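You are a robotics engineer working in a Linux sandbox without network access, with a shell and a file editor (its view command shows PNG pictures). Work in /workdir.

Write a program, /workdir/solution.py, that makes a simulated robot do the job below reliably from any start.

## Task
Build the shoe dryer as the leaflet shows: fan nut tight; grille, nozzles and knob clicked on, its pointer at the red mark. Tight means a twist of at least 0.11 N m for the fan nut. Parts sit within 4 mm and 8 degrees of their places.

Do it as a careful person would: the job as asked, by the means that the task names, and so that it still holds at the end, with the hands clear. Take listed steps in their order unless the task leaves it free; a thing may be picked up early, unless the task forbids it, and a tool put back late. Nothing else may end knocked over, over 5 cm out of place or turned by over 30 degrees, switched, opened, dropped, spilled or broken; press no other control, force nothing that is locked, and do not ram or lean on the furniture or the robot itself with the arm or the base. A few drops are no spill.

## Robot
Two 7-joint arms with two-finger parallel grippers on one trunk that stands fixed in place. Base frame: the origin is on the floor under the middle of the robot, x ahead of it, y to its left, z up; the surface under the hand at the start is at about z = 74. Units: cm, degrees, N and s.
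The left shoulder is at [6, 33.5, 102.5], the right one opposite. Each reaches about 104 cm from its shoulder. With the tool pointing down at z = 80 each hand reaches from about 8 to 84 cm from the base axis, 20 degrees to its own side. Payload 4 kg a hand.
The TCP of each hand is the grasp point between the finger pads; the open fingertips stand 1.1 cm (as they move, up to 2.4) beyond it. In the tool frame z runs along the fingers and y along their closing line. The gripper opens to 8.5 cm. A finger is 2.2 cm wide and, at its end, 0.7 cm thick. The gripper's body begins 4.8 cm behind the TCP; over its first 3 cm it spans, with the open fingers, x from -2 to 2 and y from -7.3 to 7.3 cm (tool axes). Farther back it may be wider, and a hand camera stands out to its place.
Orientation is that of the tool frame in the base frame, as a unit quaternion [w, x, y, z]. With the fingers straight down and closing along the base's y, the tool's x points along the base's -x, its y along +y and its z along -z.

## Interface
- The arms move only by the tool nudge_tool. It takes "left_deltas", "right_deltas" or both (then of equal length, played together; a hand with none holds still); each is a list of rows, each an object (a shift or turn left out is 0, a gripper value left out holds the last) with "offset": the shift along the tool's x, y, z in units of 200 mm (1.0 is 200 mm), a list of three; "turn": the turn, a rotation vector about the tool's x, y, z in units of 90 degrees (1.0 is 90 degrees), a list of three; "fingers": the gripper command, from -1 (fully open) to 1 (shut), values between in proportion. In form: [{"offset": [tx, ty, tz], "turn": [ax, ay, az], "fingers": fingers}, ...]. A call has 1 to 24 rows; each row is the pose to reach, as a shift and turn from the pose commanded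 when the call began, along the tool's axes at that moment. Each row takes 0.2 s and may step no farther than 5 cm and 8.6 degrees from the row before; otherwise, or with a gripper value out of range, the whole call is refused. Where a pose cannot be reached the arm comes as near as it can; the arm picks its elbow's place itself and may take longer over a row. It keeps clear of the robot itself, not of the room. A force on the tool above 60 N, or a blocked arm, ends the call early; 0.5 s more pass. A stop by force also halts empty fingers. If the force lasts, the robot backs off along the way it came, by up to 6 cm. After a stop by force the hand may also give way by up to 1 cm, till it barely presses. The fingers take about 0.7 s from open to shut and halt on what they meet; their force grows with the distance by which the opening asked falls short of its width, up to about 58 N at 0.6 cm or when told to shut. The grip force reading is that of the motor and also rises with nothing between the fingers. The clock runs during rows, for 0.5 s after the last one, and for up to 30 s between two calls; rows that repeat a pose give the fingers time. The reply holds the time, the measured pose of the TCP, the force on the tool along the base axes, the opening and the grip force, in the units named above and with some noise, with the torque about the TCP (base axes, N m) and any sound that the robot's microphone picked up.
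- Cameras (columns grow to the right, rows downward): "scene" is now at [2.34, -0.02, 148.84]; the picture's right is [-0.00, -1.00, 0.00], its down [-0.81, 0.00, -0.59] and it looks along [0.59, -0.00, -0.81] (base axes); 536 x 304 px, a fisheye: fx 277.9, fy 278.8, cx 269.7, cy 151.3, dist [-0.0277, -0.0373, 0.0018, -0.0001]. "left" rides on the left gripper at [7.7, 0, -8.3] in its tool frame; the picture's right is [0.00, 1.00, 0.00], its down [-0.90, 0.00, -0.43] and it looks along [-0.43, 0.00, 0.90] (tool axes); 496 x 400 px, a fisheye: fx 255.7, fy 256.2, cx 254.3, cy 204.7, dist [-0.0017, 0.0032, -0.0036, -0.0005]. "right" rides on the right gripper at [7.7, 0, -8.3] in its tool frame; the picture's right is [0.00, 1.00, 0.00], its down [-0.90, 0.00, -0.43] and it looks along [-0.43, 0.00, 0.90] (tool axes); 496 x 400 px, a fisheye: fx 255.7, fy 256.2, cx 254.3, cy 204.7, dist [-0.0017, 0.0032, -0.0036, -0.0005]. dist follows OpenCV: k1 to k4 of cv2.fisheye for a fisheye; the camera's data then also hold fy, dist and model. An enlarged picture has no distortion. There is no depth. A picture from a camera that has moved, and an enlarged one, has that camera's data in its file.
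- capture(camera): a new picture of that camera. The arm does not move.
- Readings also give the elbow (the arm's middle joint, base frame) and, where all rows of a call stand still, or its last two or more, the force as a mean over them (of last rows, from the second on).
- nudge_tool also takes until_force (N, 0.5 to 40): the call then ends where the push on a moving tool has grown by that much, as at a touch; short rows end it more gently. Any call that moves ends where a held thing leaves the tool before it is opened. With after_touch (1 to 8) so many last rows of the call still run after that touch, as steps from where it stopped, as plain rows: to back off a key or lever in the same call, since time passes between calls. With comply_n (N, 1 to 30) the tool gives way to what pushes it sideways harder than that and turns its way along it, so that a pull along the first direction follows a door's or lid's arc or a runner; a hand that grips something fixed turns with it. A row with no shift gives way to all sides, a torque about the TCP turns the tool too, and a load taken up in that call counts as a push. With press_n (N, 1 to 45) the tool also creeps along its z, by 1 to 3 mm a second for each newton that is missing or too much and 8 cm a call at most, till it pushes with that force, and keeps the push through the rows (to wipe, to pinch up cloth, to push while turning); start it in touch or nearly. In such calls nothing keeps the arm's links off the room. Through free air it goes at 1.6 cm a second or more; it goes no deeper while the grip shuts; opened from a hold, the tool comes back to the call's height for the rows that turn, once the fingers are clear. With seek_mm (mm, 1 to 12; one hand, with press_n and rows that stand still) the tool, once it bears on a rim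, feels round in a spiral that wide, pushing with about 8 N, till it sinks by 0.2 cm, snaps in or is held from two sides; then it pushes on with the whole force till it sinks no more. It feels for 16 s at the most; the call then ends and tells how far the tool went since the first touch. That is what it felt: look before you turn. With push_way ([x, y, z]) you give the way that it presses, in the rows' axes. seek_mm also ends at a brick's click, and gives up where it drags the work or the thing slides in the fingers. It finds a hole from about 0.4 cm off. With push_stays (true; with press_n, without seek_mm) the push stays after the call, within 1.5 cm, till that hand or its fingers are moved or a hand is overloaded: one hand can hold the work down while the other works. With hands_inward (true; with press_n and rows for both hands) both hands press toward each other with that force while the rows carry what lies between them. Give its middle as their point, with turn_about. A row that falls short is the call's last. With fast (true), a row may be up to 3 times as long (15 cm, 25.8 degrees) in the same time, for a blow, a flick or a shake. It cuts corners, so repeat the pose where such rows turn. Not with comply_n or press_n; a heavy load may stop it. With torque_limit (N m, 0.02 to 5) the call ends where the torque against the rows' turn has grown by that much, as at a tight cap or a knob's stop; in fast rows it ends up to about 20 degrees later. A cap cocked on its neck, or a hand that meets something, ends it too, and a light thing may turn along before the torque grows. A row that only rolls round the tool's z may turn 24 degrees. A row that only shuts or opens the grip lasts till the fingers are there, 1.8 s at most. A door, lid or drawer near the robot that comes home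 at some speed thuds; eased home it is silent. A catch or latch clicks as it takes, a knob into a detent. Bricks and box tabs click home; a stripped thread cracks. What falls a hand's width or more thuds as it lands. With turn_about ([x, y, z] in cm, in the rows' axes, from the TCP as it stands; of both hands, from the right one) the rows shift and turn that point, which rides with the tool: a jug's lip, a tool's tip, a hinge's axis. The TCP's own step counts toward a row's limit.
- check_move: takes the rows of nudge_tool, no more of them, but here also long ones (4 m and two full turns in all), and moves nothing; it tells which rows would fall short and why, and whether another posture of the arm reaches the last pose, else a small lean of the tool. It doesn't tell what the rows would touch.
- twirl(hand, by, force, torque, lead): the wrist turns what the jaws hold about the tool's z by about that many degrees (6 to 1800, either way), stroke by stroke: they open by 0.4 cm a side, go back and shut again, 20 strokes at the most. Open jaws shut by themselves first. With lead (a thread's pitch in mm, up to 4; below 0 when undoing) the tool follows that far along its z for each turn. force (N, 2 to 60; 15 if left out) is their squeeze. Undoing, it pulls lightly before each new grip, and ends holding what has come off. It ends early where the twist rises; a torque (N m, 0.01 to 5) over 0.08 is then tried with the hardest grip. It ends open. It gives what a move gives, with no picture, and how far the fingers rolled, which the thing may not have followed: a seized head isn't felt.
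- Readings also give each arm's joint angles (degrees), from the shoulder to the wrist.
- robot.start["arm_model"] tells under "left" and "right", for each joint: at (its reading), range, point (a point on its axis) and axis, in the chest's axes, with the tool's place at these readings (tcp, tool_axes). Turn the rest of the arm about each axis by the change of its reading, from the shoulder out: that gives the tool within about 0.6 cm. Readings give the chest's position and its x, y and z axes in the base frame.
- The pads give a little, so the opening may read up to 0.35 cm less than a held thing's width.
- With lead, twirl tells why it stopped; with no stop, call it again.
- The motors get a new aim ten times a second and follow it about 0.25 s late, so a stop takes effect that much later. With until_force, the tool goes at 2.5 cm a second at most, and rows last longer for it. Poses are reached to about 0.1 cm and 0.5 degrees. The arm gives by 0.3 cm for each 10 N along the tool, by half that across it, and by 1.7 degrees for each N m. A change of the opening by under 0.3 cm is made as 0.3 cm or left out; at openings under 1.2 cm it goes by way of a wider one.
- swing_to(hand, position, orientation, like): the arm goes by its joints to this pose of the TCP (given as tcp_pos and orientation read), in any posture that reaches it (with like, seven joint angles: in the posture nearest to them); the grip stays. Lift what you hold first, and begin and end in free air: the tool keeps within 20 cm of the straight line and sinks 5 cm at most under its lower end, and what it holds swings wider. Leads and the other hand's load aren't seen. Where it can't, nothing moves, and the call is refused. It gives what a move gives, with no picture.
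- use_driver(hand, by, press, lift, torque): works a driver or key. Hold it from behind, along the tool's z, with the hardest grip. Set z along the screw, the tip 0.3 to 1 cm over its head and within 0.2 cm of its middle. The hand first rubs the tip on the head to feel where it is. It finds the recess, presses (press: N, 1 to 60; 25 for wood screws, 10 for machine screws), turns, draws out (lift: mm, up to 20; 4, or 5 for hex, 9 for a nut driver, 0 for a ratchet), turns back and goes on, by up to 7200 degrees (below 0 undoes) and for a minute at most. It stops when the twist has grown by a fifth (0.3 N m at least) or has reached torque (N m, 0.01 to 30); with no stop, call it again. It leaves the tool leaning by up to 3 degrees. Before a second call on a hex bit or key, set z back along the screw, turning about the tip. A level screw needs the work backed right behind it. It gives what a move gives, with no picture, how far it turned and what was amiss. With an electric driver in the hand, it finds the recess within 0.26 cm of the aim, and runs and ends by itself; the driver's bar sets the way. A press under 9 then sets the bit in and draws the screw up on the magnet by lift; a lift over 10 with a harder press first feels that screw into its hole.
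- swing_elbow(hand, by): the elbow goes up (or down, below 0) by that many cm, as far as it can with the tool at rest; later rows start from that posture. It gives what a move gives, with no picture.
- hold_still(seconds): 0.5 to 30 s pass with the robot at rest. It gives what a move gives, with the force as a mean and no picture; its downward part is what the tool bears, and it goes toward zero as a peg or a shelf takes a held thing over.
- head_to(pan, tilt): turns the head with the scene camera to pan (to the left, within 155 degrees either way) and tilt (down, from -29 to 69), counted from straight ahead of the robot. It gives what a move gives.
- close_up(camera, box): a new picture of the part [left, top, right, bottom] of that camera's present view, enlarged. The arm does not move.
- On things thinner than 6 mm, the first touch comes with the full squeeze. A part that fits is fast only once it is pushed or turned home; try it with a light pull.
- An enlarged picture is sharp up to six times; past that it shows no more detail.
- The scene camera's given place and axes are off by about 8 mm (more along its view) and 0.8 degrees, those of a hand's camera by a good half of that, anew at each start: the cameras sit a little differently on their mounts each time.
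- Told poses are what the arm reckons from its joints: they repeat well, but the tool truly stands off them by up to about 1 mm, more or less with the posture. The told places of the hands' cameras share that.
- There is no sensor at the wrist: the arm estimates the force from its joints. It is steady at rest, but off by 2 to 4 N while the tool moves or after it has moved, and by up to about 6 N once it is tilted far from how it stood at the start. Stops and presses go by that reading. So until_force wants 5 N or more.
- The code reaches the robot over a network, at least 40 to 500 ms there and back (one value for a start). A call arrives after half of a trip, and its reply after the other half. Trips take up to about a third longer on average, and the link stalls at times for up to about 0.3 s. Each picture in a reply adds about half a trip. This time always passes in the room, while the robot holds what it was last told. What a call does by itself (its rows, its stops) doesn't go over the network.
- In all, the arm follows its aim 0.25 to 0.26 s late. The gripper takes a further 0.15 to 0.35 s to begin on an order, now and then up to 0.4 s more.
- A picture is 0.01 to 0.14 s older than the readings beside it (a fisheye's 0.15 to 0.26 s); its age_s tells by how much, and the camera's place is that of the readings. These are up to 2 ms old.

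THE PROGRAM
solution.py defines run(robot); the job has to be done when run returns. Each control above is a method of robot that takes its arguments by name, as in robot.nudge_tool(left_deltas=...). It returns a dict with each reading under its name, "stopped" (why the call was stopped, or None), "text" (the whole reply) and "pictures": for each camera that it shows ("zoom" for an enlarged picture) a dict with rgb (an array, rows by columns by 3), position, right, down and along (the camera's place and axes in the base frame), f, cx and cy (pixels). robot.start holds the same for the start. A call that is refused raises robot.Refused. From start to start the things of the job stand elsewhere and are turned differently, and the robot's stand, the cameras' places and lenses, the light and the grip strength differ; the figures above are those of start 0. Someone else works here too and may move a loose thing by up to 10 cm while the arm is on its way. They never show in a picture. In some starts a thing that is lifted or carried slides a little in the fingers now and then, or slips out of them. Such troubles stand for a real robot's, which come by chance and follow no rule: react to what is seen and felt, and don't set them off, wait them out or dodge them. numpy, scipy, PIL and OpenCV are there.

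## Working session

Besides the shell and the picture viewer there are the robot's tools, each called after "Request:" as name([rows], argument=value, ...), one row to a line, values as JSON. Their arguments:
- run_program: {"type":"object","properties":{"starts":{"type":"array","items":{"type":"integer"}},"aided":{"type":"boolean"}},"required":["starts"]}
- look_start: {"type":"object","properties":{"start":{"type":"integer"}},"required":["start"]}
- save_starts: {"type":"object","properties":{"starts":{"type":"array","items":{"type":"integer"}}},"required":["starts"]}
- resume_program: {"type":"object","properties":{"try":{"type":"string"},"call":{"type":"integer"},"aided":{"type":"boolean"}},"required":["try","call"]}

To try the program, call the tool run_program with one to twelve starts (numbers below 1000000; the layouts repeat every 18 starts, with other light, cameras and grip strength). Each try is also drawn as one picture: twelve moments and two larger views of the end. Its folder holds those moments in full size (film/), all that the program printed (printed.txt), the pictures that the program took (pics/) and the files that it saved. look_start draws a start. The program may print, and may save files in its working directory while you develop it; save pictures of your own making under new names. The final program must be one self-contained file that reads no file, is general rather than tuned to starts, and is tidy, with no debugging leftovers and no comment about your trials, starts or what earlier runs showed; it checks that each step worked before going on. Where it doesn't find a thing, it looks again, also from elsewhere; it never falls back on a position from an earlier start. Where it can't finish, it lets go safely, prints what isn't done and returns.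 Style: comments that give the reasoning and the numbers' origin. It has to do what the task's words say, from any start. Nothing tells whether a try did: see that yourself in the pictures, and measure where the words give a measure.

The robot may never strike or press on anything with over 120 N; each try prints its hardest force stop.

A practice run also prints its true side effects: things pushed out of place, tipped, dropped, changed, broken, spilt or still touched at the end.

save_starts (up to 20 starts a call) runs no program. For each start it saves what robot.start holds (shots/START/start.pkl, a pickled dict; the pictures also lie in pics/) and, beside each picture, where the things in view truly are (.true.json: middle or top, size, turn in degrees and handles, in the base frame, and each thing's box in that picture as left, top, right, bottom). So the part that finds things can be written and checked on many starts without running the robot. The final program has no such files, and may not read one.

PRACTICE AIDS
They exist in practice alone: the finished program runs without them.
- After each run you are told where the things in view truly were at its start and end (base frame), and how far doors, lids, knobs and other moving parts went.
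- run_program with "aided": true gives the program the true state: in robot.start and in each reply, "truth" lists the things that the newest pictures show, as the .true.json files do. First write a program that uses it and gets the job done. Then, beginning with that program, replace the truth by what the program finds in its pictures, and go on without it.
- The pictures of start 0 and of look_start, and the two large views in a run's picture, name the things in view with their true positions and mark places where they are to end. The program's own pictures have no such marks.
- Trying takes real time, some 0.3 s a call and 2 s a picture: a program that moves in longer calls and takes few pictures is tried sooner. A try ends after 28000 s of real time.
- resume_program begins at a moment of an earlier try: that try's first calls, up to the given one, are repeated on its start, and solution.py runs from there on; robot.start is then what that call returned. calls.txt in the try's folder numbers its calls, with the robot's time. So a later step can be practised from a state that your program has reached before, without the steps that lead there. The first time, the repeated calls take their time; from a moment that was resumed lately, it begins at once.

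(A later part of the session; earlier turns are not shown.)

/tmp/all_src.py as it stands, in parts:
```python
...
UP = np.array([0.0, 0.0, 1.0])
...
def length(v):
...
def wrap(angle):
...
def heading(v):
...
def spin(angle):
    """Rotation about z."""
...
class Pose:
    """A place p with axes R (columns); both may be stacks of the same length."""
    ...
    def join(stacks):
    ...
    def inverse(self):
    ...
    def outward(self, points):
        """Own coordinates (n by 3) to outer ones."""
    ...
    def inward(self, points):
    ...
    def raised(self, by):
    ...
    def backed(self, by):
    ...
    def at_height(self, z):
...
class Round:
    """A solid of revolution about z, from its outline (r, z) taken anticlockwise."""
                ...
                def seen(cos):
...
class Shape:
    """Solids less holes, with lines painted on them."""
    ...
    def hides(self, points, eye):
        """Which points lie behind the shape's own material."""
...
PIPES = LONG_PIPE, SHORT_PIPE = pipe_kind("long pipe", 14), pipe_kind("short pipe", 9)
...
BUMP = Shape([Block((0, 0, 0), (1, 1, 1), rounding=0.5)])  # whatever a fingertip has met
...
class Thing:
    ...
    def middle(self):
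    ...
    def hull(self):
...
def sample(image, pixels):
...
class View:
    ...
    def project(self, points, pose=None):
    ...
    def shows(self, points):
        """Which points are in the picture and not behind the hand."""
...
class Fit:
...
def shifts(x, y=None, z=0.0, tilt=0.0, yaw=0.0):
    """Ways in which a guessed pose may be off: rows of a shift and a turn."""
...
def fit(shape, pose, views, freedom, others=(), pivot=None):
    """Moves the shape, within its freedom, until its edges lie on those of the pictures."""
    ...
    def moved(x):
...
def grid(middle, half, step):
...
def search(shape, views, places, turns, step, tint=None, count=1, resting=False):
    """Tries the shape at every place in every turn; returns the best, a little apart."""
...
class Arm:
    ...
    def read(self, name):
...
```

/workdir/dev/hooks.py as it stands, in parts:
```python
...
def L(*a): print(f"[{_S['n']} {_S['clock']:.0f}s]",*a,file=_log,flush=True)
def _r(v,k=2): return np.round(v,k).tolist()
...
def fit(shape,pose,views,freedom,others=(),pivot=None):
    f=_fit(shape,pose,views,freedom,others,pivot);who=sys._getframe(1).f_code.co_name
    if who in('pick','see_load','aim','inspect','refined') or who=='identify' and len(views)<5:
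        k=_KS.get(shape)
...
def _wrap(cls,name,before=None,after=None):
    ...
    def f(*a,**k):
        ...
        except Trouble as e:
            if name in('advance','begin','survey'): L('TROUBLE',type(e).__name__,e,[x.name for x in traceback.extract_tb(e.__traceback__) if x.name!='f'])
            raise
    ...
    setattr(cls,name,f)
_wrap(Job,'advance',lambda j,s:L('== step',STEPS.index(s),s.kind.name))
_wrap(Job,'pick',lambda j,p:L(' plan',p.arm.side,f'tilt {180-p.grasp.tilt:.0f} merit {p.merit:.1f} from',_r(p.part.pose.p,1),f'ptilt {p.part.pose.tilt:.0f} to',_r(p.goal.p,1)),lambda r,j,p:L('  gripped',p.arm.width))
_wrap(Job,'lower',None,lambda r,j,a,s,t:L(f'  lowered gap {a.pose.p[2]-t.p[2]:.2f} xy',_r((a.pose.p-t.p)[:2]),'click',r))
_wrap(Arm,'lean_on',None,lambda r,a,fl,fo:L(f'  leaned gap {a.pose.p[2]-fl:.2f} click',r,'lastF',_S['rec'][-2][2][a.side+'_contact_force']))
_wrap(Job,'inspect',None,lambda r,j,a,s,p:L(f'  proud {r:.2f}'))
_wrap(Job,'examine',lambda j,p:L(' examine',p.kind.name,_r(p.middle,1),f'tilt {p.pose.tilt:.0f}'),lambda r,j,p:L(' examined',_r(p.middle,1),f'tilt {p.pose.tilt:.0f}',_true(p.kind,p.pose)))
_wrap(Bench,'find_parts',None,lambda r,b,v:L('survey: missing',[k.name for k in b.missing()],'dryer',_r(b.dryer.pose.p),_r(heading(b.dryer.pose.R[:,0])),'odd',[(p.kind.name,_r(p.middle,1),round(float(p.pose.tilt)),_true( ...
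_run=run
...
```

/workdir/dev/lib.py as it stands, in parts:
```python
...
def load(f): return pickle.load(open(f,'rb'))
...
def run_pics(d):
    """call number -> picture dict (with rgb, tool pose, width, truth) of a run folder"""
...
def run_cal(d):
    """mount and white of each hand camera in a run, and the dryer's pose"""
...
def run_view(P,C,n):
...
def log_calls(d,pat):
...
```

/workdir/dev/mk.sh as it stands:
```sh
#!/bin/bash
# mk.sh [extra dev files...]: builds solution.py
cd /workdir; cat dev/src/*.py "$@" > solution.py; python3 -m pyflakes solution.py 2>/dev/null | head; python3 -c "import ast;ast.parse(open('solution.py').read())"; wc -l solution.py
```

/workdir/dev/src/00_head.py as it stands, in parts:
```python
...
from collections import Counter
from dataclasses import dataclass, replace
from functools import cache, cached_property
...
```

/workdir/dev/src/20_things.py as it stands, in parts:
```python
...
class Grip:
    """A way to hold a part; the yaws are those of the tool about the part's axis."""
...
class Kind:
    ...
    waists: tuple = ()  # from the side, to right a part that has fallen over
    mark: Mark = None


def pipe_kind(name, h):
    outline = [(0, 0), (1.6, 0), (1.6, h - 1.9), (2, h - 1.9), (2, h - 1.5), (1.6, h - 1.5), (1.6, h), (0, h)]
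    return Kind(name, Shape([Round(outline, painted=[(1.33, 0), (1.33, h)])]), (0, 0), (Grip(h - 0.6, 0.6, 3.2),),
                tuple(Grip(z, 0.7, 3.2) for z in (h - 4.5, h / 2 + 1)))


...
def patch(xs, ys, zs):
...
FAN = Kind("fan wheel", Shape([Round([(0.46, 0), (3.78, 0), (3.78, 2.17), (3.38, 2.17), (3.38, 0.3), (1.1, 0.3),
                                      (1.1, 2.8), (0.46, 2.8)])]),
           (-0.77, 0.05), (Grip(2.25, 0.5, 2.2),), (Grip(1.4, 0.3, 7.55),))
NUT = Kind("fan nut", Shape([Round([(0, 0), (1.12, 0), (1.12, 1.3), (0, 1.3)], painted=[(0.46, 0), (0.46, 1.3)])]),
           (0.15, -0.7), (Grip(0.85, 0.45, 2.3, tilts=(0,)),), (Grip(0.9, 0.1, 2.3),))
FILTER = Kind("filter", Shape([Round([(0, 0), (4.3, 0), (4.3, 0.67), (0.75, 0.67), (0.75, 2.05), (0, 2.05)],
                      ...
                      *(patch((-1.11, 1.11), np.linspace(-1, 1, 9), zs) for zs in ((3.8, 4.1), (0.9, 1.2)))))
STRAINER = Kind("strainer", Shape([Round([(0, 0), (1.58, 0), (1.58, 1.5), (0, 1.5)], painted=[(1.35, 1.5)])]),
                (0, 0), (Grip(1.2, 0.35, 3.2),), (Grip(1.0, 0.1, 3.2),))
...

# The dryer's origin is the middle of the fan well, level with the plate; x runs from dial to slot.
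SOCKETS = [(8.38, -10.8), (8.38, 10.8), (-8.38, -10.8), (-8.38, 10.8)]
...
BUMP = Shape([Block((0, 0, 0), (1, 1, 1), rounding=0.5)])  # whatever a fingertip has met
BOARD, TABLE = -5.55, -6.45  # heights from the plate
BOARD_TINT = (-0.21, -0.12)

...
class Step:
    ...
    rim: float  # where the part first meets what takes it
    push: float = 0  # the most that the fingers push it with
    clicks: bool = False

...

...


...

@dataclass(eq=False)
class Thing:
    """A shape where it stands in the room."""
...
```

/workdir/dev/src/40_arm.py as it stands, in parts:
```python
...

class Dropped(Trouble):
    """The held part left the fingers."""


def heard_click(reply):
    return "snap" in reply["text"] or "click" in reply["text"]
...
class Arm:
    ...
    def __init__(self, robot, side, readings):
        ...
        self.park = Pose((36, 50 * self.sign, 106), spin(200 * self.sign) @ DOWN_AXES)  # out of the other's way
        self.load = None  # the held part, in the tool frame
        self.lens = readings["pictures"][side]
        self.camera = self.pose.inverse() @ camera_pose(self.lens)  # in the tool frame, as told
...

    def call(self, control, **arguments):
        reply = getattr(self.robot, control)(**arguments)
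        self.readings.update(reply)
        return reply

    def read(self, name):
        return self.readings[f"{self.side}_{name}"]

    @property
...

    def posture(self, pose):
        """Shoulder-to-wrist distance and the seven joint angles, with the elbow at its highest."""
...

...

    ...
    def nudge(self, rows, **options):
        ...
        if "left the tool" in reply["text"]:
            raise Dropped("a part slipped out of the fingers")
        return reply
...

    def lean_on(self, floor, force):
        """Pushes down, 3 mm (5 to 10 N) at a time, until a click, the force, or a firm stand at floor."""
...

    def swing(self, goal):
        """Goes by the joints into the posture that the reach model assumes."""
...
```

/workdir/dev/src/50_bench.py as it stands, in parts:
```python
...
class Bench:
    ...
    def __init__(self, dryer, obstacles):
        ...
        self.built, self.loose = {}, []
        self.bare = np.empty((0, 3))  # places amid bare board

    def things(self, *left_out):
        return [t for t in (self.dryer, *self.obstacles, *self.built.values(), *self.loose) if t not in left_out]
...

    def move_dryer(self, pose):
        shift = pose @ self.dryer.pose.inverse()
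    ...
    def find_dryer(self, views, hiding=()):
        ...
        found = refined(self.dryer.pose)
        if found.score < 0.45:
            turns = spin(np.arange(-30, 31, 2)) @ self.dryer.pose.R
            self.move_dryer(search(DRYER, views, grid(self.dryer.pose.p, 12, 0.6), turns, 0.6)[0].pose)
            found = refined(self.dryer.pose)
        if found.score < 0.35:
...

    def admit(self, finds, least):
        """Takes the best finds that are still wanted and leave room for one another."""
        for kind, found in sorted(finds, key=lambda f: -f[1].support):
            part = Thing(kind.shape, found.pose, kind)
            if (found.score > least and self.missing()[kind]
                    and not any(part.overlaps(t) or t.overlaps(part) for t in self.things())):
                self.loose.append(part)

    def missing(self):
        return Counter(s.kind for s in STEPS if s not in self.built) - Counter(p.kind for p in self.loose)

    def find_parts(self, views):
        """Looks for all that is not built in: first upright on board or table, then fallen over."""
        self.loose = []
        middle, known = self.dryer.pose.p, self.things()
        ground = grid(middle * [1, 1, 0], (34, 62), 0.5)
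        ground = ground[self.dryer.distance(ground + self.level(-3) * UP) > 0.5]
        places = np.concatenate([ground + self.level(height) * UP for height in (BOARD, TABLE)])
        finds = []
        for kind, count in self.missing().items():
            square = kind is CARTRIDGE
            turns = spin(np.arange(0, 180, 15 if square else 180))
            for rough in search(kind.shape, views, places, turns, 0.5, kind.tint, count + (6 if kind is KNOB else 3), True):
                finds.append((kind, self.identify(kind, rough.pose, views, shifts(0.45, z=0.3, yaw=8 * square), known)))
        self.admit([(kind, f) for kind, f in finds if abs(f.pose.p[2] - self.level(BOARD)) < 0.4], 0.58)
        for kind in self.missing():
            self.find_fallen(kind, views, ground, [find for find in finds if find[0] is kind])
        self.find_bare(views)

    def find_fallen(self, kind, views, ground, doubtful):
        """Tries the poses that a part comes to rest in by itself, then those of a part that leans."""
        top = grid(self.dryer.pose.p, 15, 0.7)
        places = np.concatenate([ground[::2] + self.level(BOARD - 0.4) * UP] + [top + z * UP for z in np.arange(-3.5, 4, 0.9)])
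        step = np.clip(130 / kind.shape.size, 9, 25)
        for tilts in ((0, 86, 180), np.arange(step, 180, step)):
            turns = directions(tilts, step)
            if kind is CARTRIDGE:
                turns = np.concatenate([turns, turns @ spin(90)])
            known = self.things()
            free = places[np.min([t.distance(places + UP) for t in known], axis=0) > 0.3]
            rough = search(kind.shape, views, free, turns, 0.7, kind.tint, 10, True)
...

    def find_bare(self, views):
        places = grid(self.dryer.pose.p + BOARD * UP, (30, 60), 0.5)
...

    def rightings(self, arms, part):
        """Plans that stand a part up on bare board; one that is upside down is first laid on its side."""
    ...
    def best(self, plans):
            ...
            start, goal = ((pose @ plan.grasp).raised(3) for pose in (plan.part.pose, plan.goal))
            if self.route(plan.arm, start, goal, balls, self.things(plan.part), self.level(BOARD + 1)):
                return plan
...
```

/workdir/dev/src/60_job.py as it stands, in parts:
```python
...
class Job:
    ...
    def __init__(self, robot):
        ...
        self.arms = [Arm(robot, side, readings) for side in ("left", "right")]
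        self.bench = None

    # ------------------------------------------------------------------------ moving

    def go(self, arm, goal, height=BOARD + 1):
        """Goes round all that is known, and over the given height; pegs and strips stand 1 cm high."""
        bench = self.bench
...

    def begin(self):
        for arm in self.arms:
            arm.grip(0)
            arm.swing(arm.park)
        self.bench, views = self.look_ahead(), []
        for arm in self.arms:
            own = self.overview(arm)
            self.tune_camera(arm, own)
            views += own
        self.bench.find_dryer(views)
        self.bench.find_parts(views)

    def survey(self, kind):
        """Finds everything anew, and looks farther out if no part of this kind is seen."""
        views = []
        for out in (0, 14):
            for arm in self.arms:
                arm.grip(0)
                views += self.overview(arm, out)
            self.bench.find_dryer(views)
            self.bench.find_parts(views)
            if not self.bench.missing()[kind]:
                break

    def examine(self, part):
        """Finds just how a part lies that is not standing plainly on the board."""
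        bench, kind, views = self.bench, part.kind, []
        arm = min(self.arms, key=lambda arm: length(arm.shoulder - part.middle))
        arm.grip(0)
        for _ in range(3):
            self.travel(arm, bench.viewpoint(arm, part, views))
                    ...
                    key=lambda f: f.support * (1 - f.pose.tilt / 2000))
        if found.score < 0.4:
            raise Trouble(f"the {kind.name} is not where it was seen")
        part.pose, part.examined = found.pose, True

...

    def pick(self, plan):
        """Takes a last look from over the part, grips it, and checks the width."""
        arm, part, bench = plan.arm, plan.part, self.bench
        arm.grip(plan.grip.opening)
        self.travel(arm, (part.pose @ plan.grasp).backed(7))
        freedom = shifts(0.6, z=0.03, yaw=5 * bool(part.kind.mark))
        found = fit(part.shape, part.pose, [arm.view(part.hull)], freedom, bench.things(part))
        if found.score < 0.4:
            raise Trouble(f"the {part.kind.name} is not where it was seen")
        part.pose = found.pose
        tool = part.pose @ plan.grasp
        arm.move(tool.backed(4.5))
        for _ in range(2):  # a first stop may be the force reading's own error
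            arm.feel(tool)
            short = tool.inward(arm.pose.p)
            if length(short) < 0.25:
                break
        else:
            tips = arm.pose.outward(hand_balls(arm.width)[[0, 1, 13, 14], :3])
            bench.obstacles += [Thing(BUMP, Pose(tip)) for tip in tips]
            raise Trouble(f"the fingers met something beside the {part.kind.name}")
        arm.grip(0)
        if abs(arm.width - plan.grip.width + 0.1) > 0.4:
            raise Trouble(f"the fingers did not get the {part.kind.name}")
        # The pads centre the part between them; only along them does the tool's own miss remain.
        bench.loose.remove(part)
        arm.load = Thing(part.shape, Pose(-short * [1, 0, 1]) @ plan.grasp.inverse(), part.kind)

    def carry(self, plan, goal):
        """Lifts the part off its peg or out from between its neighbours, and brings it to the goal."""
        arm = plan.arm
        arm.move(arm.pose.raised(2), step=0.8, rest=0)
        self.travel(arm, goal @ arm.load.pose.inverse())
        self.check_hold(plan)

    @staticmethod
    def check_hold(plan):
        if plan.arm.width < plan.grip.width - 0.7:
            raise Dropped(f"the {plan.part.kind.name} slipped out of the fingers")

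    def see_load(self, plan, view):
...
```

```bash
cd /workdir && python3 - <<'E'
import re
s=open('dev/src/20_things.py').read()
s=s.replace('''Shape([Round([(0, 0), (1.58, 0), (1.58, 1.5), (0, 1.5)], painted=[(1.35, 1.5)])]),''','''Shape([Round([(0, 0), (1.58, 0), (1.58, 1.5), (1.35, 1.5), (1.35, 0.2), (0, 0.2)],
                                         painted=[(1.35, 0), (1.35, 0.2)])]),''')
open('dev/src/20_things.py','w').write(s)
E
cat > /tmp/t.py <<'E'
exec(open('/workdir/dev/lib.py').read())
def test(v,b,at,tag):
    seat=b@Pose((*at,-2.55));dr=Thing(DRYER,b);out=[]
    for z in(0,1.4,2.8,4.2):
        f=fit(STRAINER.shape,seat.raised(z),[v],shifts(0.1,z=0.7,tilt=3),[dr],np.zeros(3));out.append(f'{f.score:.2f}/{f.pose.p[2]-seat.p[2]:.1f}/{f.shown:.1f}')
    pts=seat.outward(patch(np.linspace(-.9,.9,7),np.linspace(-.9,.9,7),[.25]));seen=~DRYER.hides(b.inward(pts),b.inward(v.pose.p))&v.shows(pts)
    ring=seat.outward(2.05*spin(np.arange(0,360,15))[:,0]+4.05*UP)
    if seen.any():
        l=sample(v.light,v.project(pts[seen])[None])[0];r=sample(v.light,v.project(ring)[None])[0]
        out.append(f'dark med {np.median(l)-np.median(r):.2f} n{seen.sum()}')
    print(tag,*out)
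for s in (0,12,13,2,3):
    d=f'/workdir/runs/014_start{s}';P=run_pics(d);C=run_cal(d);b=Pose(*C['dryer'])
    def near(v): return min(SOCKETS,key=lambda a:length(v.project(b.outward(np.array([[*a,0]])))-v.size/2).item())
    for n in log_calls(d,'fit inspect strainer')[:5]:
        v=run_view(P,C,n);test(v,b,near(v),f'{s} {n} filled')
    for n in sorted(set([k-j for k in log_calls(d,'fit identify strainer') for j in(0,2,4)]))[:3]:
        if n in P: v=run_view(P,C,n);test(v,b,near(v),f'{s} {n} exam')
E
python3 /tmp/t.py
```

```text
0 190 filled 0.94/-0.1/0.5 0.51/1.1/0.6 0.34/2.8/0.9 0.25/3.6/0.9 dark med -2.35 n36
0 205 filled 0.91/-0.1/0.6 0.57/1.0/0.6 0.39/3.1/0.9 0.31/4.1/1.0 dark med -2.05 n47
0 221 filled 0.92/0.1/0.7 0.62/1.5/0.7 0.61/3.2/0.9 0.45/3.8/0.9 dark med -2.38 n48
0 226 filled 0.92/0.1/0.6 0.62/1.4/0.7 0.59/3.2/0.8 0.43/3.4/1.0 dark med -2.41 n46
0 270 filled 0.35/0.3/0.7 0.37/1.6/0.7 0.59/3.4/0.9 0.60/3.4/0.9 dark med -0.60 n47
0 250 exam 0.41/-0.2/0.8 0.41/1.9/0.8 0.51/3.1/0.9 0.52/4.4/1.0 dark med -0.88 n49
0 252 exam 0.32/-0.6/0.3 0.30/1.5/0.6 0.44/2.8/0.8 0.26/4.0/1.0 dark med -1.00 n23
0 254 exam 0.31/-0.7/0.3 0.34/1.3/0.6 0.41/2.7/0.8 0.24/3.8/1.0 dark med -1.39 n17
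12 340 filled 0.90/-0.2/0.5 0.45/1.0/0.6 0.31/2.8/0.9 0.24/3.4/0.9 dark med -2.34 n33
12 355 filled 0.90/-0.1/0.5 0.52/1.1/0.5 0.31/2.8/0.8 0.18/3.9/1.0 dark med -2.49 n34
12 370 filled 0.92/0.2/0.5 0.52/1.4/0.7 0.47/3.1/0.8 0.29/3.6/1.0 dark med -2.41 n35
12 406 filled 0.87/0.2/0.7 0.64/1.7/0.7 0.55/3.4/0.9 0.44/3.8/1.0 dark med -2.38 n48
12 321 exam 0.33/-0.3/0.7 0.38/1.8/0.8 0.47/3.3/0.9 0.47/4.4/1.0 dark med -0.98 n49
12 323 exam 0.27/-0.7/0.3 0.28/1.4/0.6 0.44/3.0/0.8 0.26/4.1/1.0 dark med -0.94 n21
12 325 exam 0.27/-0.6/0.3 0.32/1.4/0.6 0.40/3.0/0.8 0.23/3.9/1.0 dark med -1.39 n17
13 203 filled 0.92/-0.2/0.5 0.51/1.1/0.6 0.30/3.0/0.9 0.23/3.4/0.9 dark med -2.31 n32
13 218 filled 0.86/-0.5/0.3 0.48/0.8/0.5 0.31/2.6/0.8 0.21/3.8/0.9 dark med -2.48 n33
13 233 filled 0.92/0.0/0.5 0.50/1.3/0.6 0.52/3.0/0.8 0.29/3.6/1.0 dark med -2.39 n38
13 247 filled 0.27/0.4/0.5 0.22/1.0/0.6 0.42/3.3/0.9 0.43/4.5/1.0 dark med -0.43 n35
13 252 filled 0.95/0.1/0.5 0.48/1.4/0.6 0.30/3.0/0.9 0.23/3.5/0.8 dark med -2.47 n29
13 275 exam 0.86/0.0/0.8 0.66/1.4/0.9 0.71/3.2/1.0 0.58/4.4/1.0 dark med -2.30 n49
13 277 exam 0.86/0.2/0.5 0.56/1.4/0.6 0.41/2.8/0.8 0.25/4.0/1.0 dark med -2.20 n22
13 279 exam 0.82/0.2/0.4 0.46/1.5/0.6 0.47/2.9/0.8 0.32/3.3/0.9 dark med -2.25 n17
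2 194 filled 0.89/0.0/0.5 0.46/1.3/0.6 0.38/3.1/0.9 0.26/3.6/0.9 dark med -2.38 n35
2 209 filled 0.84/-0.4/0.3 0.34/1.3/0.6 0.30/2.6/0.8 0.23/3.7/0.9 dark med -2.41 n33
2 224 filled 0.91/-0.1/0.5 0.49/1.1/0.6 0.33/3.0/0.9 0.29/3.5/0.9 dark med -2.34 n35
2 238 filled 0.95/-0.0/0.5 0.51/1.2/0.6 0.34/3.0/0.9 0.26/3.5/0.9 dark med -2.39 n36
2 243 filled 0.94/-0.1/0.5 0.48/1.1/0.6 0.30/2.8/0.9 0.24/3.5/0.9 dark med -2.44 n32
2 266 exam 0.78/-0.1/1.0 0.62/1.0/1.0 0.70/3.2/1.0 0.58/4.4/1.0 dark med -2.31 n49
2 268 exam 0.93/0.0/0.5 0.58/1.3/0.5 0.42/2.7/0.8 0.18/3.5/0.9 dark med -2.17 n27
2 270 exam 0.86/0.1/0.4 0.53/1.3/0.6 0.41/2.7/0.8 0.24/3.8/1.0 dark med -1.20 n21
3 219 filled 0.91/0.1/0.8 0.72/1.3/0.8 0.64/2.9/1.0 0.58/4.2/1.0 dark med -2.41 n49
3 224 filled 0.92/0.1/0.8 0.70/1.3/0.8 0.46/3.1/1.0 0.42/4.5/1.0 dark med -2.37 n49
3 239 filled 0.91/-0.3/0.5 0.54/0.8/0.5 0.35/2.6/0.8 0.24/3.8/1.0 dark med -1.96 n33
3 244 filled 0.94/-0.2/0.4 0.52/1.0/0.5 0.30/2.6/0.7 0.18/3.9/0.8 dark med -1.97 n29
3 286 filled 0.40/-0.2/0.5 0.92/1.3/0.6 0.54/2.4/0.7 0.25/3.8/1.0 dark med -1.75 n32
3 268 exam 0.38/-0.2/0.8 0.45/1.7/1.0 0.58/3.0/1.0 0.52/4.3/1.0 dark med -1.05 n49
3 270 exam 0.25/-0.6/0.3 0.26/1.3/0.6 0.49/2.8/0.8 0.26/4.0/1.0 dark med -0.62 n23
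3 272 exam 0.20/-0.6/0.3 0.30/1.3/0.6 0.42/2.7/0.8 0.21/3.8/1.0 dark med -1.26 n18
```

```bash
cd /workdir && cp -r dev/src dev/src_014 && grep -h -B1 "gripped" runs/014_*/log.txt | grep -c "stopped"; python3 - <<'E'
import re
def sub(f,a,b,cnt=1):
    s=open(f).read();assert a in s,(f,a);open(f,'w').write(s.replace(a,b,cnt))
T='dev/src/20_things.py'
sub(T,'''    mark: Mark = None

''','''    mark: Mark = None
    straddle: float = 0  # the opening at which the fingertips press on its top

''')
sub(T,'''                tuple(Grip(z, 0.7, 3.2) for z in (h - 4.5, h / 2 + 1)))''','''                tuple(Grip(z, 0.7, 3.2) for z in (h - 4.5, h / 2 + 1)), straddle=1.8)''')
sub(T,'''(Grip(1.4, 0.3, 7.55),))''','''(Grip(1.4, 0.3, 7.55),), straddle=1.3)''')
sub(T,'''# The dryer's origin is the middle of the fan well, level with the plate; x runs from dial to slot.''','''# The dryer's origin is the middle of the fan well, level with the plate's edge; x runs from dial to slot.''')
sub(T,'''BOARD, TABLE = -5.55, -6.45  # heights from the plate''','''BOARD, TABLE = -5.5, -6.4  # heights from the plate''')
s=open(T).read()
a=s.index('    push: float = 0  # the most');b=s.index('@dataclass(eq=False)\nclass Thing')
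s=s[:a]+'''    tight: bool = False  # it is home only after a click or the hardest push

    @property
    def pose(self):
        return Pose((*self.at, self.seat))

    @property
    def depth(self):
        return self.rim - self.seat

    @property
    def fall(self):
        """The fingers can't follow a strainer into its socket: it is let go under the rim."""
        return self.depth - 0.4 if self.kind is STRAINER else 0

    @property
    def pushed(self):
        return self.kind not in (NUT, STRAINER)


# The leaflet's order.  The red mark lies along x from the knob.  A pipe stands on its strainer;
# the long ones, with the blue nozzles, go on the slot's side.
STEPS = [Step(FAN, (0, 0), -3.6, 0.2), Step(NUT, (0, 0), -0.75, 0.2, tight=True), Step(FILTER, (0, 0), 0.65, 2.35),
         Step(GRILLE, (0, 0), 1.38, 2.35, tight=True), Step(KNOB, (-9.8, 0), 0.1, 1.15, tight=True),
         Step(CARTRIDGE, (9.62, 0), -2.5, 0.1, tight=True),
         *(Step(STRAINER, s, -2.55, 1.6) for s in SOCKETS),
         *(Step(LONG_PIPE if s[0] > 0 else SHORT_PIPE, s, -1, 1.6) for s in SOCKETS),
         *(Step(BLUE_NOZZLE, s, 11.5, 13, tight=True) for s in SOCKETS[:2]),
         *(Step(ORANGE_NOZZLE, s, 6.5, 8, tight=True) for s in SOCKETS[2:])]


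'''+s[b:]
open(T,'w').write(s)

A='dev/src/40_arm.py'
sub(A,'''class Dropped(Trouble):
    """The held part left the fingers."""


''','')
sub(A,'''        reply = getattr(self.robot, control)(**arguments)
        self.readings.update(reply)
        return reply
''','''        try:
            reply = getattr(self.robot, control)(**arguments)
        except self.robot.Refused as refusal:
            raise Trouble(f"{control} was refused: {refusal}") from refusal
        self.readings.update(reply)
        return reply
''')
sub(A,'''            raise Dropped("a part slipped out of the fingers")''','''            self.load = None
            raise Trouble("a part slipped out of the fingers")''')
s=open(A).read()
a=s.index('    def lean_on');b=s.index('    def swing')
s=s[:a]+'''    def lean_on(self, force, floor):
        """Pushes down, 3 mm (5 to 10 N) at a time, until a click, the force or the floor; then eases off."""
        up, commanded = self.pose.R[2] / 20, self.pose.p[2]
        while True:
            reply = self.nudge([{"offset": list(-0.3 * up)}] * 2)
            commanded -= 0.3
            if reply["stopped"]:
                return heard_click(reply)
            # The arm gives 0.3 cm for each 10 N, so it never needs to aim 2.5 cm under the floor.
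            if heard_click(reply) or self.read("contact_force")[2] > force or self.pose.p[2] < floor or commanded < floor - 2.5:
                self.nudge([{"offset": list((self.pose.p[2] - commanded + 0.1) * up)}] * 2)
                return heard_click(reply)

'''+s[b:]
open(A,'w').write(s)

B='dev/src/50_bench.py'
sub(B,'''        self.bare = np.empty((0, 3))  # places amid bare board
''','''        self.bare = np.empty((0, 3))  # places amid bare board
        self.ghosts = []  # places where a closer look did not bear a find out
''')
sub(B,'''    def move_dryer(self, pose):''','''    def stands(self, pose):
        return pose.tilt < 1 and abs(pose.p[2] - self.level(BOARD)) < 0.4

    def move_dryer(self, pose):''')
s=open(B).read()
a=s.index('    def admit');b=s.index('    def find_bare')
s=s[:a]+'''    def admit(self, finds, least):
        """Takes the best finds that are still wanted and leave room for one another."""
        # An empty socket looks much like a strainer.
        ghosts = np.array([*self.dryer.pose.outward(np.c_[SOCKETS, np.ones(4)]), *self.ghosts])
        for kind, found in sorted(finds, key=lambda f: -f[1].support):
            part = Thing(kind.shape, found.pose, kind)
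            if (found.score > least and self.missing()[kind] and length((ghosts - part.middle) * [1, 1, 0.5]).min() > 1
                    and not any(part.overlaps(t) or t.overlaps(part) for t in self.things())):
                self.loose.append(part)

    def missing(self):
        return Counter(s.kind for s in STEPS if s not in self.built) - Counter(p.kind for p in self.loose)

    def ground(self, step):
        """Places round the dryer, as far as the table goes."""
        places = grid(self.dryer.pose.p, (34, 62), step)
        return places[self.dryer.distance(places - 3 * UP) > 0.5]

    def find_standing(self, views):
        """Looks for all that is not built in, upright on board or table; gives the finds that are left in doubt."""
        guesses, self.loose = [(part.kind, part.pose) for part in self.loose], []
        places = np.concatenate([self.ground(0.5) + height * UP for height in (BOARD, TABLE)])
        for kind, count in self.missing().items():
            turns = spin(np.arange(0, 180, 15 if kind is CARTRIDGE else 180))
            spare = 6 if kind is KNOB else 3  # the dark knob hardly stands out from the board
            guesses += [(kind, f.pose) for f in search(kind.shape, views, places, turns, 0.5, kind.tint, count + spare, True)]
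        for _ in range(2):  # the second round knows what the first one's finds hide
            known, wanted = self.things(), self.missing()
            finds = [(kind, self.identify(kind, pose, views, shifts(0.45, z=0.3, yaw=8 * (kind is CARTRIDGE)), known))
                     for kind, pose in guesses if wanted[kind]]
            self.admit([find for find in finds if self.stands(find[1].pose)], 0.58)
        return finds

    def find_fallen(self, views, doubtful):
        """Tries the poses that a part comes to rest in by itself, then those of a part that leans."""
        top = grid(self.dryer.pose.p, 15, 0.7)
        places = np.concatenate([self.ground(0.7) + (BOARD - 0.4) * UP] + [top + z * UP for z in np.arange(-3.5, 4, 0.9)])
        for kind, leaning in product(self.missing(), (False, True)):
            if self.missing()[kind]:
                step = np.clip(130 / kind.shape.size, 9, 25)
                turns = directions(np.arange(step, 180, step) if leaning else (0, 86, 180), step)
                if kind is CARTRIDGE:
                    turns = np.concatenate([turns, turns @ spin(90)])
                known = self.things()
                free = places[np.min([t.distance(places + UP) for t in known], axis=0) > 0.3]
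                freedom = shifts(0.5, z=0.5, tilt=step / 2, yaw=step / 2)
                finds = [(kind, self.identify(kind, rough.pose, views, freedom, known))
                         for rough in search(kind.shape, views, free, turns, 0.7, kind.tint, 10, True)]
                self.admit(finds + [find for find in doubtful if find[0] is kind], 0.48)

'''+s[b:]
open(B,'w').write(s)
sub(B,'''self.things(plan.part), self.level(BOARD + 1)):''','''self.things(plan.part), self.level(LOW)):''')
sub(B,'''    def rightings(self, arms, part):''','''    def fittings(self, arms, part, step):
        """Plans that bring a part to its place, if no other loose part lies in the way there."""
        seat = self.seat(step).raised(step.fall)
        arriving = Thing(part.shape, self.seat(step).raised(step.depth))
        if any(arriving.overlaps(other) or other.overlaps(arriving) for other in self.loose if other is not part):
            return []
        return self.plans(arms, part, part.kind.grips, lambda grip, tilt: seat @ Pose(R=spin(np.array(grip.yaws) - grip.yaws[0])))

    def rightings(self, arms, part):''')
sub(T,'''BOARD_TINT =''','''LOW, HIGH = BOARD + 5, BOARD + 14  # heights to travel over: that of most parts, and that of the long pipes
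BOARD_TINT =''')
E
```

```text
0
```

```bash
cd /workdir && python3 - <<'E'
def sub(f,a,b,cnt=1):
    s=open(f).read();assert a in s,(f,a);open(f,'w').write(s.replace(a,b,cnt))
B='dev/src/50_bench.py'
sub(B,'''            if (found.score > least and self.missing()[kind] and length((ghosts - part.middle) * [1, 1, 0.5]).min() > 1
                    and not any(''','''            suspect = length((ghosts - part.middle) * [1, 1, 0.5]).min() < 1
            if (found.score > (0.68 if suspect else least) and self.missing()[kind]
                    and not any(''')
J='dev/src/60_job.py'
s=open(J).read()
s=s.replace('height=BOARD + 1)','height=LOW)').replace('BOARD + 14','HIGH')
s=s.replace('''Goes round all that is known, and over the given height; pegs and strips stand 1 cm high.''','''Goes round all that is known, and over the given height in case something has been moved.''')
s=s.replace('''        self.bench = None

''','''        self.bench = None
        self.plan = None  # for the part last taken

''')
a=s.index('    def begin(self)');b=s.index('    def examine')
s=s[:a]+'''    def begin(self):
        for arm in self.arms:
            arm.grip(0)
            arm.swing(arm.park)
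        self.bench, views = self.look_ahead(), []
        for arm in self.arms:
            own = self.overview(arm)
            self.tune_camera(arm, own)
            views += own
        self.bench.find_dryer(views)
        self.bench.find_fallen(views, self.bench.find_standing(views))
        self.bench.find_bare(views)

    def survey(self, step):
        """Finds everything anew; a part that is wanted and not seen is sought in its place and farther out."""
        bench, views = self.bench, []
        for out in (0, 14):
            for arm in self.arms:
                arm.grip(0)
                views += self.overview(arm, out)
            bench.find_dryer(views)
            doubtful = bench.find_standing(views)
            if bench.missing()[step.kind] and not out:
                self.try_place(step)
            bench.find_fallen(views, doubtful)
            if not bench.missing()[step.kind]:
                break
        bench.find_bare(views)

'''+s[b:]
s=s.replace('''        if found.score < 0.4:
            raise Trouble(f"the {kind.name} is not where it was seen")
        part.pose, part.examined''','''        if found.score < 0.45:
            bench.ghosts.append(part.middle)
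            raise Trouble(f"the {kind.name} is not where it was seen")
        part.pose, part.examined''')
a=s.index('    def pick(self, plan)')
s=s[:a]+'''    def pick(self, plan):
        """Takes a last look from over the part, grips it, and checks the width."""
        arm, part, bench, name = plan.arm, plan.part, self.bench, plan.part.kind.name
        arm.grip(plan.grip.opening)
        self.travel(arm, (part.pose @ plan.grasp).backed(7))
        freedom = shifts(0.6, z=0.03, yaw=5 * bool(part.kind.mark))
        found = fit(part.shape, part.pose, [arm.view(part.hull)], freedom, bench.things(part))
        if found.score < 0.4:
            bench.ghosts.append(part.middle)
            raise Trouble(f"the {name} is not where it was seen")
        part.pose = found.pose
        tool = part.pose @ plan.grasp
        arm.move(tool.backed(6.5), rest=0)
        arm.feel(tool)
        short = tool.inward(arm.pose.p)
        if length(short) > 0.3:
            tips = arm.pose.outward(hand_balls(arm.width)[[0, 1, 13, 14], :3])
            bench.obstacles += [Thing(BUMP, Pose(tip)) for tip in tips]
            arm.move(tool.backed(7))
            raise Trouble(f"the fingers met something beside the {name}")
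        arm.grip(0)
        if abs(arm.width - plan.grip.width + 0.1) > 0.4:
            arm.grip(plan.grip.opening)
            arm.move(tool.backed(7))
            raise Trouble(f"the fingers did not get the {name}")
        # The pads centre the part between them; only along them does the tool's own miss remain.
        arm.load = Thing(part.shape, Pose(-short * [1, 0, 1]) @ plan.grasp.inverse(), part.kind)
        self.plan, bench.loose = plan, [other for other in bench.loose if other is not part]

    def carry(self, plan, goal):
        """Lifts the part off its peg or out from between its neighbours, and brings it to the goal."""
        arm = plan.arm
        arm.move(arm.pose.raised(2), step=0.8, rest=0)
        self.travel(arm, goal @ arm.load.pose.inverse())
        if arm.width < plan.grip.width - 0.7:
            arm.load = None
            raise Trouble(f"the {plan.part.kind.name} slipped out of the fingers")

    def see_load(self, plan, view):
        """A held part can slide along the fingers and tip between them; this finds out how it sits."""
        arm, kind = plan.arm, plan.part.kind
        tool = arm.pose
        freedom = shifts(0.12, 0.03, 0.7) @ np.kron(np.eye(2), tool.R.T)
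        freedom = np.r_[freedom, [np.r_[0, 0, 0, 6 * tool.R[:, 1]]]]
        if kind is KNOB:
            freedom = np.r_[freedom, shifts(0, yaw=4)]
        found = fit(kind.shape, tool @ arm.load.pose, [view], freedom, pivot=plan.grip.height * UP)
        if found.score > 0.35:
            arm.load.pose = tool.inverse() @ found.pose
        return arm.held

    def let_go(self, plan):
        arm, part = plan.arm, plan.arm.held
        arm.grip(min(plan.grip.width + 1, 8.5))
        arm.load = None
        arm.move(arm.pose.backed(7), step=1.5)
        return part

    def set_down(self, plan, goal):
        """Leaves the held part standing or lying at the goal."""
        arm = plan.arm
        self.carry(plan, goal.raised(3.5))
        self.see_load(plan, arm.view(arm.held.hull))
        tool = goal @ arm.load.pose.inverse()
        arm.move(tool.raised(2), step=1)
        arm.feel(tool.raised(-0.5), force=6)
        self.bench.loose.append(self.let_go(plan))

    # ------------------------------------------------------------------------ fitting

    def aim(self, plan, step):
        """Sees the held part and its place in one picture, so that the camera's errors cancel."""
        arm, bench = plan.arm, self.bench
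        spun = bench.seat(step).inverse() @ plan.goal
        view = arm.view(np.r_[arm.held.hull, bench.seat(step).at_height(bench.level(0)).outward(patch((-7, 7), (-7, 7), [0]))])
        part = self.see_load(plan, view)
        found = fit(DRYER, bench.dryer.pose, [view], shifts(0.4, yaw=0.3), [part, *bench.things(bench.dryer)], step.pose.p)
        if found.score < 0.33:
            raise Trouble("the dryer is not where it was seen")
        bench.move_dryer(found.pose)
        seat = bench.seat(step)
        for below, pipe in bench.built.items():
            if below.at == step.at and below.kind in PIPES:  # a pipe has some play in its socket
                found = fit(pipe.shape, pipe.pose, [view], shifts(0.05, tilt=1), [part, *bench.things(pipe)], np.zeros(3))
                seat = Pose(found.pose.p + found.pose.axis * (step.rim - below.seat), seat.R).at_height(seat.p[2])
        return seat @ Pose(R=spun.R) @ arm.load.pose.inverse()

    def insert(self, arm, step, tool):
        """Puts the held part into its place, and tells whether it is home; tool is the pose that would seat it."""
        def proud():
            return arm.pose.p[2] - tool.p[2]

        arm.move(tool.raised(step.depth + 0.7), step=1)
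        clicked = heard_click(arm.feel(tool.raised(step.fall - 0.5)))
        if step.kind is NUT:
            arm.call("twirl", hand=arm.side, by=90, force=30, torque=0.05, lead=1.25)  # so that the thread has it
            return False
        if proud() > (step.fall or step.depth) - 0.25:
            clicked |= heard_click(arm.nudge([{}] * 2, press_n=10, seek_mm=4, push_way=list(-arm.pose.R[2])))
        if step.pushed and not clicked:
            clicked = arm.lean_on(28 if step.tight else 14, tool.p[2] - 0.6)  # from 35 N on, parts slide in the grip
        if proud() > step.depth - 0.12:
            raise Trouble(f"the {step.kind.name} does not go in")
        return clicked or not step.tight and (not step.pushed or abs(proud()) < 0.35)

    def inspect(self, arm, step):
        """The part as a picture shows it in its place or on the way in, or None."""
        bench, kind = self.bench, step.kind
        poses = bench.seat(step).raised(np.arange(0, 1 if step.fall else step.depth, 1.1))
        view = arm.view(poses.outward(kind.shape.hull).reshape(-1, 3))
        freedom = shifts(0.1, z=0.6, tilt=1.0 * (kind in PIPES))
        found = max((bench.identify(kind, pose, [view], freedom, bench.things()) for pose in poses), key=lambda f: f.score)
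        return Thing(kind.shape, found.pose, kind, examined=True) if found.score > 0.52 else None

    def turn_home(self, plan, step):
        """With a new, central grip: runs the nut down its 1.25 mm thread, or turns the knob to the mark."""
        arm = plan.arm
        self.pick(plan)
        if step.kind is KNOB:
            goal = Pose(plan.part.pose.p, self.bench.seat(step).R)
            arm.move(goal @ arm.load.pose.inverse(), torque_limit=0.3)
            tight = True
        else:  # 0.15 N m is a third over what is asked; the thread takes about six turns
            tight = any("rose" in arm.call("twirl", hand=arm.side, by=1800, force=30, torque=0.15, lead=1.25)["text"]
                        for _ in range(6))
        self.let_go(plan)
        if not tight:
            raise Trouble("the nut does not come tight")

    def press(self, arm, step, hard):
        """Pushes on the part's top with the fingertips, which can't slide as a grip does; gives how proud it feels."""
        opening, R = step.kind.straddle, arm.pose.R
        arm.grip(opening)
        corner = np.array([-np.sign(R[2, 0]) * (abs(R[2, 0]) > 0.08), 0, tip_reach(opening)])  # the tips' lowest
        home = Pose(self.bench.seat(step).p + step.kind.shape.hull[:, 2].max() * UP - R @ corner, R)
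        arm.move(home.raised(step.depth + 1))
        clicked = heard_click(arm.feel(home.raised(-0.9)))
        if hard and not clicked:
            clicked = arm.lean_on(50, home.p[2] - 0.6)  # push fits take up to 45 N
        proud = 0 if clicked else arm.pose.p[2] - home.p[2]
        arm.move(arm.pose.backed(7), step=1.5)
        return proud

    def secure(self, plan, step, home):
        """Checks, by sight and touch, a part that was let go in its place, and brings it home if it isn't."""
        arm, bench = plan.arm, self.bench
        part, proud = self.inspect(arm, step), 0
        if part and (step.kind is NUT or bench.pointer_is_off(part)):
            self.turn_home(replace(plan, part=part), step)
            part = self.inspect(arm, step)
        if not (home and bench.looks_home(part, step)):
            proud = self.press(arm, step, hard=part and step.pushed)
            part = self.inspect(arm, step)
        if bench.looks_home(part, step) and (abs(proud) < 0.35 or step.fall):
            bench.built[step] = part
        elif part and proud > -0.5:
            bench.loose.append(part)  # it is to be lifted out and fitted anew

    def try_place(self, step):
        """A part may have been left in its place unfinished, or have fallen into it."""
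        part = Thing(step.kind.shape, self.bench.seat(step).raised(step.fall), step.kind)
        plan = self.bench.best(self.bench.fittings(self.arms, part, step))
        if plan:
            self.travel(plan.arm, (plan.goal @ plan.grasp).backed(7), HIGH)
            self.secure(replace(plan, grasp=part.pose.inverse() @ plan.goal @ plan.grasp), step, home=not step.pushed and not step.tight)

    def install(self, plan, step):
        self.pick(plan)
        self.carry(plan, plan.goal.at_height(self.bench.level(max(step.rim, 1) + 2.5)))
        home = self.insert(plan.arm, step, self.aim(plan, step))
        self.let_go(plan)
        self.secure(replace(plan, grasp=self.bench.seat(step).raised(step.fall).inverse() @ plan.goal @ plan.grasp), step, home)
        if step not in self.bench.built:
            raise Trouble(f"the {step.kind.name} is not home")

    # ------------------------------------------------------------------------ the order of work

    def advance(self, step):
        """Does the step, or stands a part up for it."""
        bench, kind = self.bench, step.kind
        parts = [part for part in bench.loose if part.kind is kind]
        if not parts:
            bench.ghosts.clear()
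            raise Trouble(f"no {kind.name} is to be seen")
        for part in parts:
            if bench.stands(part.pose):
                part.pose = part.pose.at_height(bench.level(BOARD))
            elif not part.examined:
                self.examine(part)
        plan = bench.best(plan for part in parts if part.pose.tilt < 40 for plan in bench.fittings(self.arms, part, step))
        if plan:
            return self.install(plan, step)
        plan = bench.best(plan for part in parts for plan in bench.rightings(self.arms, part))
        if not plan:
            raise Trouble(f"no {kind.name} can be gripped")
        self.pick(plan)
        self.set_down(plan, plan.goal)

    def recover(self):
        """Puts a part that is still held back where it was taken, or else straight down; lets what fell come to rest."""
        for arm in self.arms:
            if arm.load:
                with suppress(Trouble):
                    self.set_down(self.plan, self.plan.part.pose)
            if arm.load:
                with suppress(Trouble):
                    arm.feel(arm.pose.raised(self.bench.level(TABLE) - arm.held.hull[:, 2].min()), force=6)
                    self.let_go(self.plan)
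        self.robot.hold_still(seconds=3)

    def attempt(self, action, *arguments):
        """Tells whether the action went through; if not, the hands are made free."""
        try:
            action(*arguments)
        except Trouble as trouble:
            print(f"Trouble: {trouble}.")
            self.recover()
            return False
        return True

    def work(self):
        if not any(self.attempt(self.begin) for _ in range(3)):
            return
        for step in STEPS:
            known = True  # whether the bench is as it was last seen
            for _ in range(10):
                known = known or self.attempt(self.survey, step)
                if known and step not in self.bench.built:
                    known = self.attempt(self.advance, step)
                if step in self.bench.built:
                    break
            else:
                return


def run(robot):
    job = Job(robot)
    job.work()
    for arm in job.arms if job.bench else ():
        job.attempt(job.park, arm)
    left = [step.kind.name for step in STEPS if not job.bench or step not in job.bench.built]
    print(f"Not fitted: {', '.join(left)}." if left else "The shoe dryer is built.")
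'''
open(J,'w').write(s)
sub('dev/src/00_head.py','from dataclasses','from contextlib import suppress\nfrom dataclasses')
sub('dev/src/40_arm.py','''    def posture(self, pose):''','''    @property
    def held(self):
        """The held part where it is in the room."""
        return replace(self.load, pose=self.pose @ self.load.pose)

    def posture(self, pose):''')
sub(B,'''    def move_dryer(self, pose):''','''    def pointer_is_off(self, part):
        """By more than half of the 8 degrees allowed."""
        return part.kind is KNOB and abs(wrap(heading(part.pose.R[:, 0]) - heading(self.dryer.pose.R[:, 0]))) > 4

    def looks_home(self, part, step):
        """One picture tells a height only to about 0.4 cm; the touch tells the rest."""
        return (part is not None and not self.pointer_is_off(part)
                and part.middle[2] < self.level(step.seat) + part.shape.middle[2] + 0.7)

    def move_dryer(self, pose):''')
E
```

```text
(no output)
```

```bash
cd /workdir && python3 - <<'E'
def sub(f,a,b,cnt=1):
    s=open(f).read();assert a in s,(f,a);open(f,'w').write(s.replace(a,b) if cnt==0 else s.replace(a,b,cnt))
J='dev/src/60_job.py'
sub(J,'''            self.secure(replace(plan, grasp=part.pose.inverse() @ plan.goal @ plan.grasp), step, home=not step.pushed and not step.tight)''','''            self.secure(plan, step, home=step.kind is STRAINER)''')
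sub(J,'''        self.secure(replace(plan, grasp=self.bench.seat(step).raised(step.fall).inverse() @ plan.goal @ plan.grasp), step, home)''','''        self.secure(plan, step, home)''')
sub(J,'self.inspect(arm, step)','self.inspect(plan, step)',0)
sub(J,'def inspect(self, arm, step)','def inspect(self, plan, step)')
sub(J,'''        poses = bench.seat(step).raised(np.arange(0, 1 if step.fall else step.depth, 1.1))
        view = arm.view(''','''        poses = Pose(bench.seat(step).p, plan.goal.R).raised(np.arange(0, 1 if step.fall else step.depth, 1.1))
        view = plan.arm.view(''')
sub(J,'                self.try_place(step)','                self.attempt(self.try_place, step)')
H='dev/hooks.py'
s=open(H).read()
a=s.index("_wrap(Job,'lower'");b=s.index("_wrap(Job,'examine'")
s=s[:a]+'''_wrap(Job,'insert',None,lambda r,j,a,s,t:L(f'  inserted gap {a.pose.p[2]-t.p[2]:.2f} xy',_r((a.pose.p-t.p)[:2]),'home',r))
_wrap(Arm,'lean_on',None,lambda r,a,fo,fl:L(f'  leaned gap {a.pose.p[2]-fl-.6:.2f} click',r,'lastF',_S['rec'][-2][2][a.side+'_contact_force']))
_wrap(Job,'inspect',None,lambda r,j,p,s:L('  inspect',f'proud {r.middle[2]-j.bench.level(s.seat)-r.shape.middle[2]:.2f}' if r else None))
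_wrap(Job,'press',None,lambda r,j,a,s,hard:L(f'  pressed proud {r:.2f}'))
_wrap(Job,'try_place',lambda j,s:L(' try_place'))
_wrap(Job,'set_down',lambda j,p,g:L(' set_down at',_r(g.p,1),f'tilt {g.tilt:.0f}'))
'''+s[b:]
s=s.replace("_wrap(Bench,'find_parts',None,lambda r,b,v:","_wrap(Bench,'find_fallen',None,lambda r,b,v,d:")
s=s.replace("if name in('advance','begin','survey')","if name in('advance','begin','survey','try_place','set_down')")
s=s.replace("_wrap(Job,'advance',","_wrap(Job,'survey');_wrap(Job,'begin')\n_wrap(Job,'advance',")
s=s.replace("if who in('pick','see_load','aim','inspect','refined') or who=='identify' and len(views)<5:","if who in('pick','see_load','aim','refined') or who=='identify' and len(views)<5:")
open(H,'w').write(s)
E
dev/mk.sh dev/hooks.py; cat dev/t_find.py; cat dev/t_plan.py
```

```text
1609 solution.py
import sys;sys.path.insert(0,'/workdir/dev')
from lib import *
import all_src
NM={'fan wheel':'fan wheel','fan nut':'fan nut','dust filter':'filter','fan grille':'grille','timer knob':'knob','scent cartridge':'cartridge','lint strainer':'strainer','short air pipe':'short pipe','long air pipe':'long pipe','blue shoe nozzle':'blue nozzle','orange shoe nozzle':'orange nozzle'}
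_ad=Bench.admit
def admit(self,finds,least):
    n=len(self.loose);_ad(self,finds,least)
    for k,f in finds:
        for p in self.loose[n:]:
            if p.pose is f.pose: p.score=f.score
    rej=[(round(f.score,2),k.name) for k,f in finds if not any(p.pose is f.pose for p in self.loose) and not any(Thing(k.shape,f.pose).overlaps(t) or t.overlaps(Thing(k.shape,f.pose)) for t in self.things())]
    print('   best rejected',sorted(rej)[::-1][:3])
Bench.admit=admit
out={}
for s in map(int,sys.argv[1:]):
    d,V,b,T=survey_data(s);t=time.time()
    B=Bench(b,[]);B.find_parts(V)
    o=[]
    for p in B.loose:
        c=[x for x in T if NM[x['name']]==p.kind.name]
        x=min(c,key=lambda x:length(p.middle-x['centre'])) if c else None
        e=length((p.middle-x['centre'])[:2]) if x else 99
        o.append(f"{p.kind.name[:5]} {p.score:.2f}"+(f"[{e:.2f}]" if e<1 else f"{p.middle.round(1)}")+(f" tilt{p.pose.tilt:.0f} hd{heading(p.pose.axis):.0f}" if p.pose.tilt>3 else '')+(f" yaw{wrap(heading(p.pose.R[:,0])-x['yaw']-90):.0f}" if p.kind.mark else ''))
    print(s,f'{time.time()-t:.0f}s','missing',[k.name for k in B.missing()],'bare',len(B.bare),'|',', '.join(o))
    pickle.dump((b.p,b.R,[(p.kind.name,p.pose.p,p.pose.R) for p in B.loose],B.bare),open(f'/tmp/bench{s}.pkl','wb'))
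import sys;sys.path.insert(0,'/workdir/dev')
from lib import *
KINDS={s.kind.name:s.kind for s in STEPS}
st=load('/workdir/shots/0/start.pkl')
for s in map(int,sys.argv[1:]):
    bp,bR,L,bare=load(f'/tmp/bench{s}.pkl');t=time.time()
    B=Bench(Pose(bp,bR),[Thing(LEAFLET,Pose(bp+[18,-30,TABLE],lean(31)))]);B.bare=bare
    B.loose=[Thing(KINDS[n].shape,Pose(p,R),KINDS[n]) for n,p,R in L]
    arms=[Arm(None,x,dict(st)) for x in('left','right')];at={a:a.park for a in arms};o=[]
    for step in STEPS:
      for _ in range(3):
        parts=[p for p in B.loose if p.kind is step.kind]
        for p in parts:
            if p.pose.tilt<1: p.pose=p.pose.at_height(B.level(BOARD))
        seats=lambda grip,tilt:B.seat(step).raised(step.fall)@Pose(R=spin(np.array(grip.yaws)-grip.yaws[0]))
        P=B.best(pl for p in parts if p.pose.tilt<40 for pl in B.plans(arms,p,step.kind.grips,seats));r=P is None
        if r: P=B.best(pl for p in parts for pl in B.rightings(arms,p))
        if not P: o.append(step.kind.name+' NONE');break
        a=P.arm;g=P.part.pose@P.grasp;e=P.goal@P.grasp
        w=B.route(a,at[a],g.backed(7),laden_balls(P.grip.opening),B.things(),B.level(BOARD+1))
        w2=B.route(a,g.raised(2),(P.goal.at_height(B.level(max(step.rim,1)+2.5)) if not r else P.goal.raised(3.5))@P.grasp,laden_balls(P.grip.width,Thing(P.part.shape,P.grasp.inverse())),B.things(P.part),B.level(BOARD+1))
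        at[a]=e.backed(7)
        w3=B.route(a,at[a],a.park,laden_balls(3),B.things(),B.level(BOARD+14))
        o.append(f"{'RIGHT ' if r else ''}{step.kind.name[:4]}:{a.side[0]}{180-P.grasp.tilt:.0f}({a.posture(g)[1][6]:.0f},{a.posture(e)[1][6]:.0f})m{P.merit:.0f}"+('' if w else ' NOWAY1')+('' if w2 else ' NOWAY2')+('' if w3 else ' NOWAY3'))
        P.part.pose=P.goal.raised(-step.fall*(not r))
        if not r: B.loose.remove(P.part);B.built[step]=P.part;break
    print(s,f'{time.time()-t:.0f}s',' '.join(o))
```

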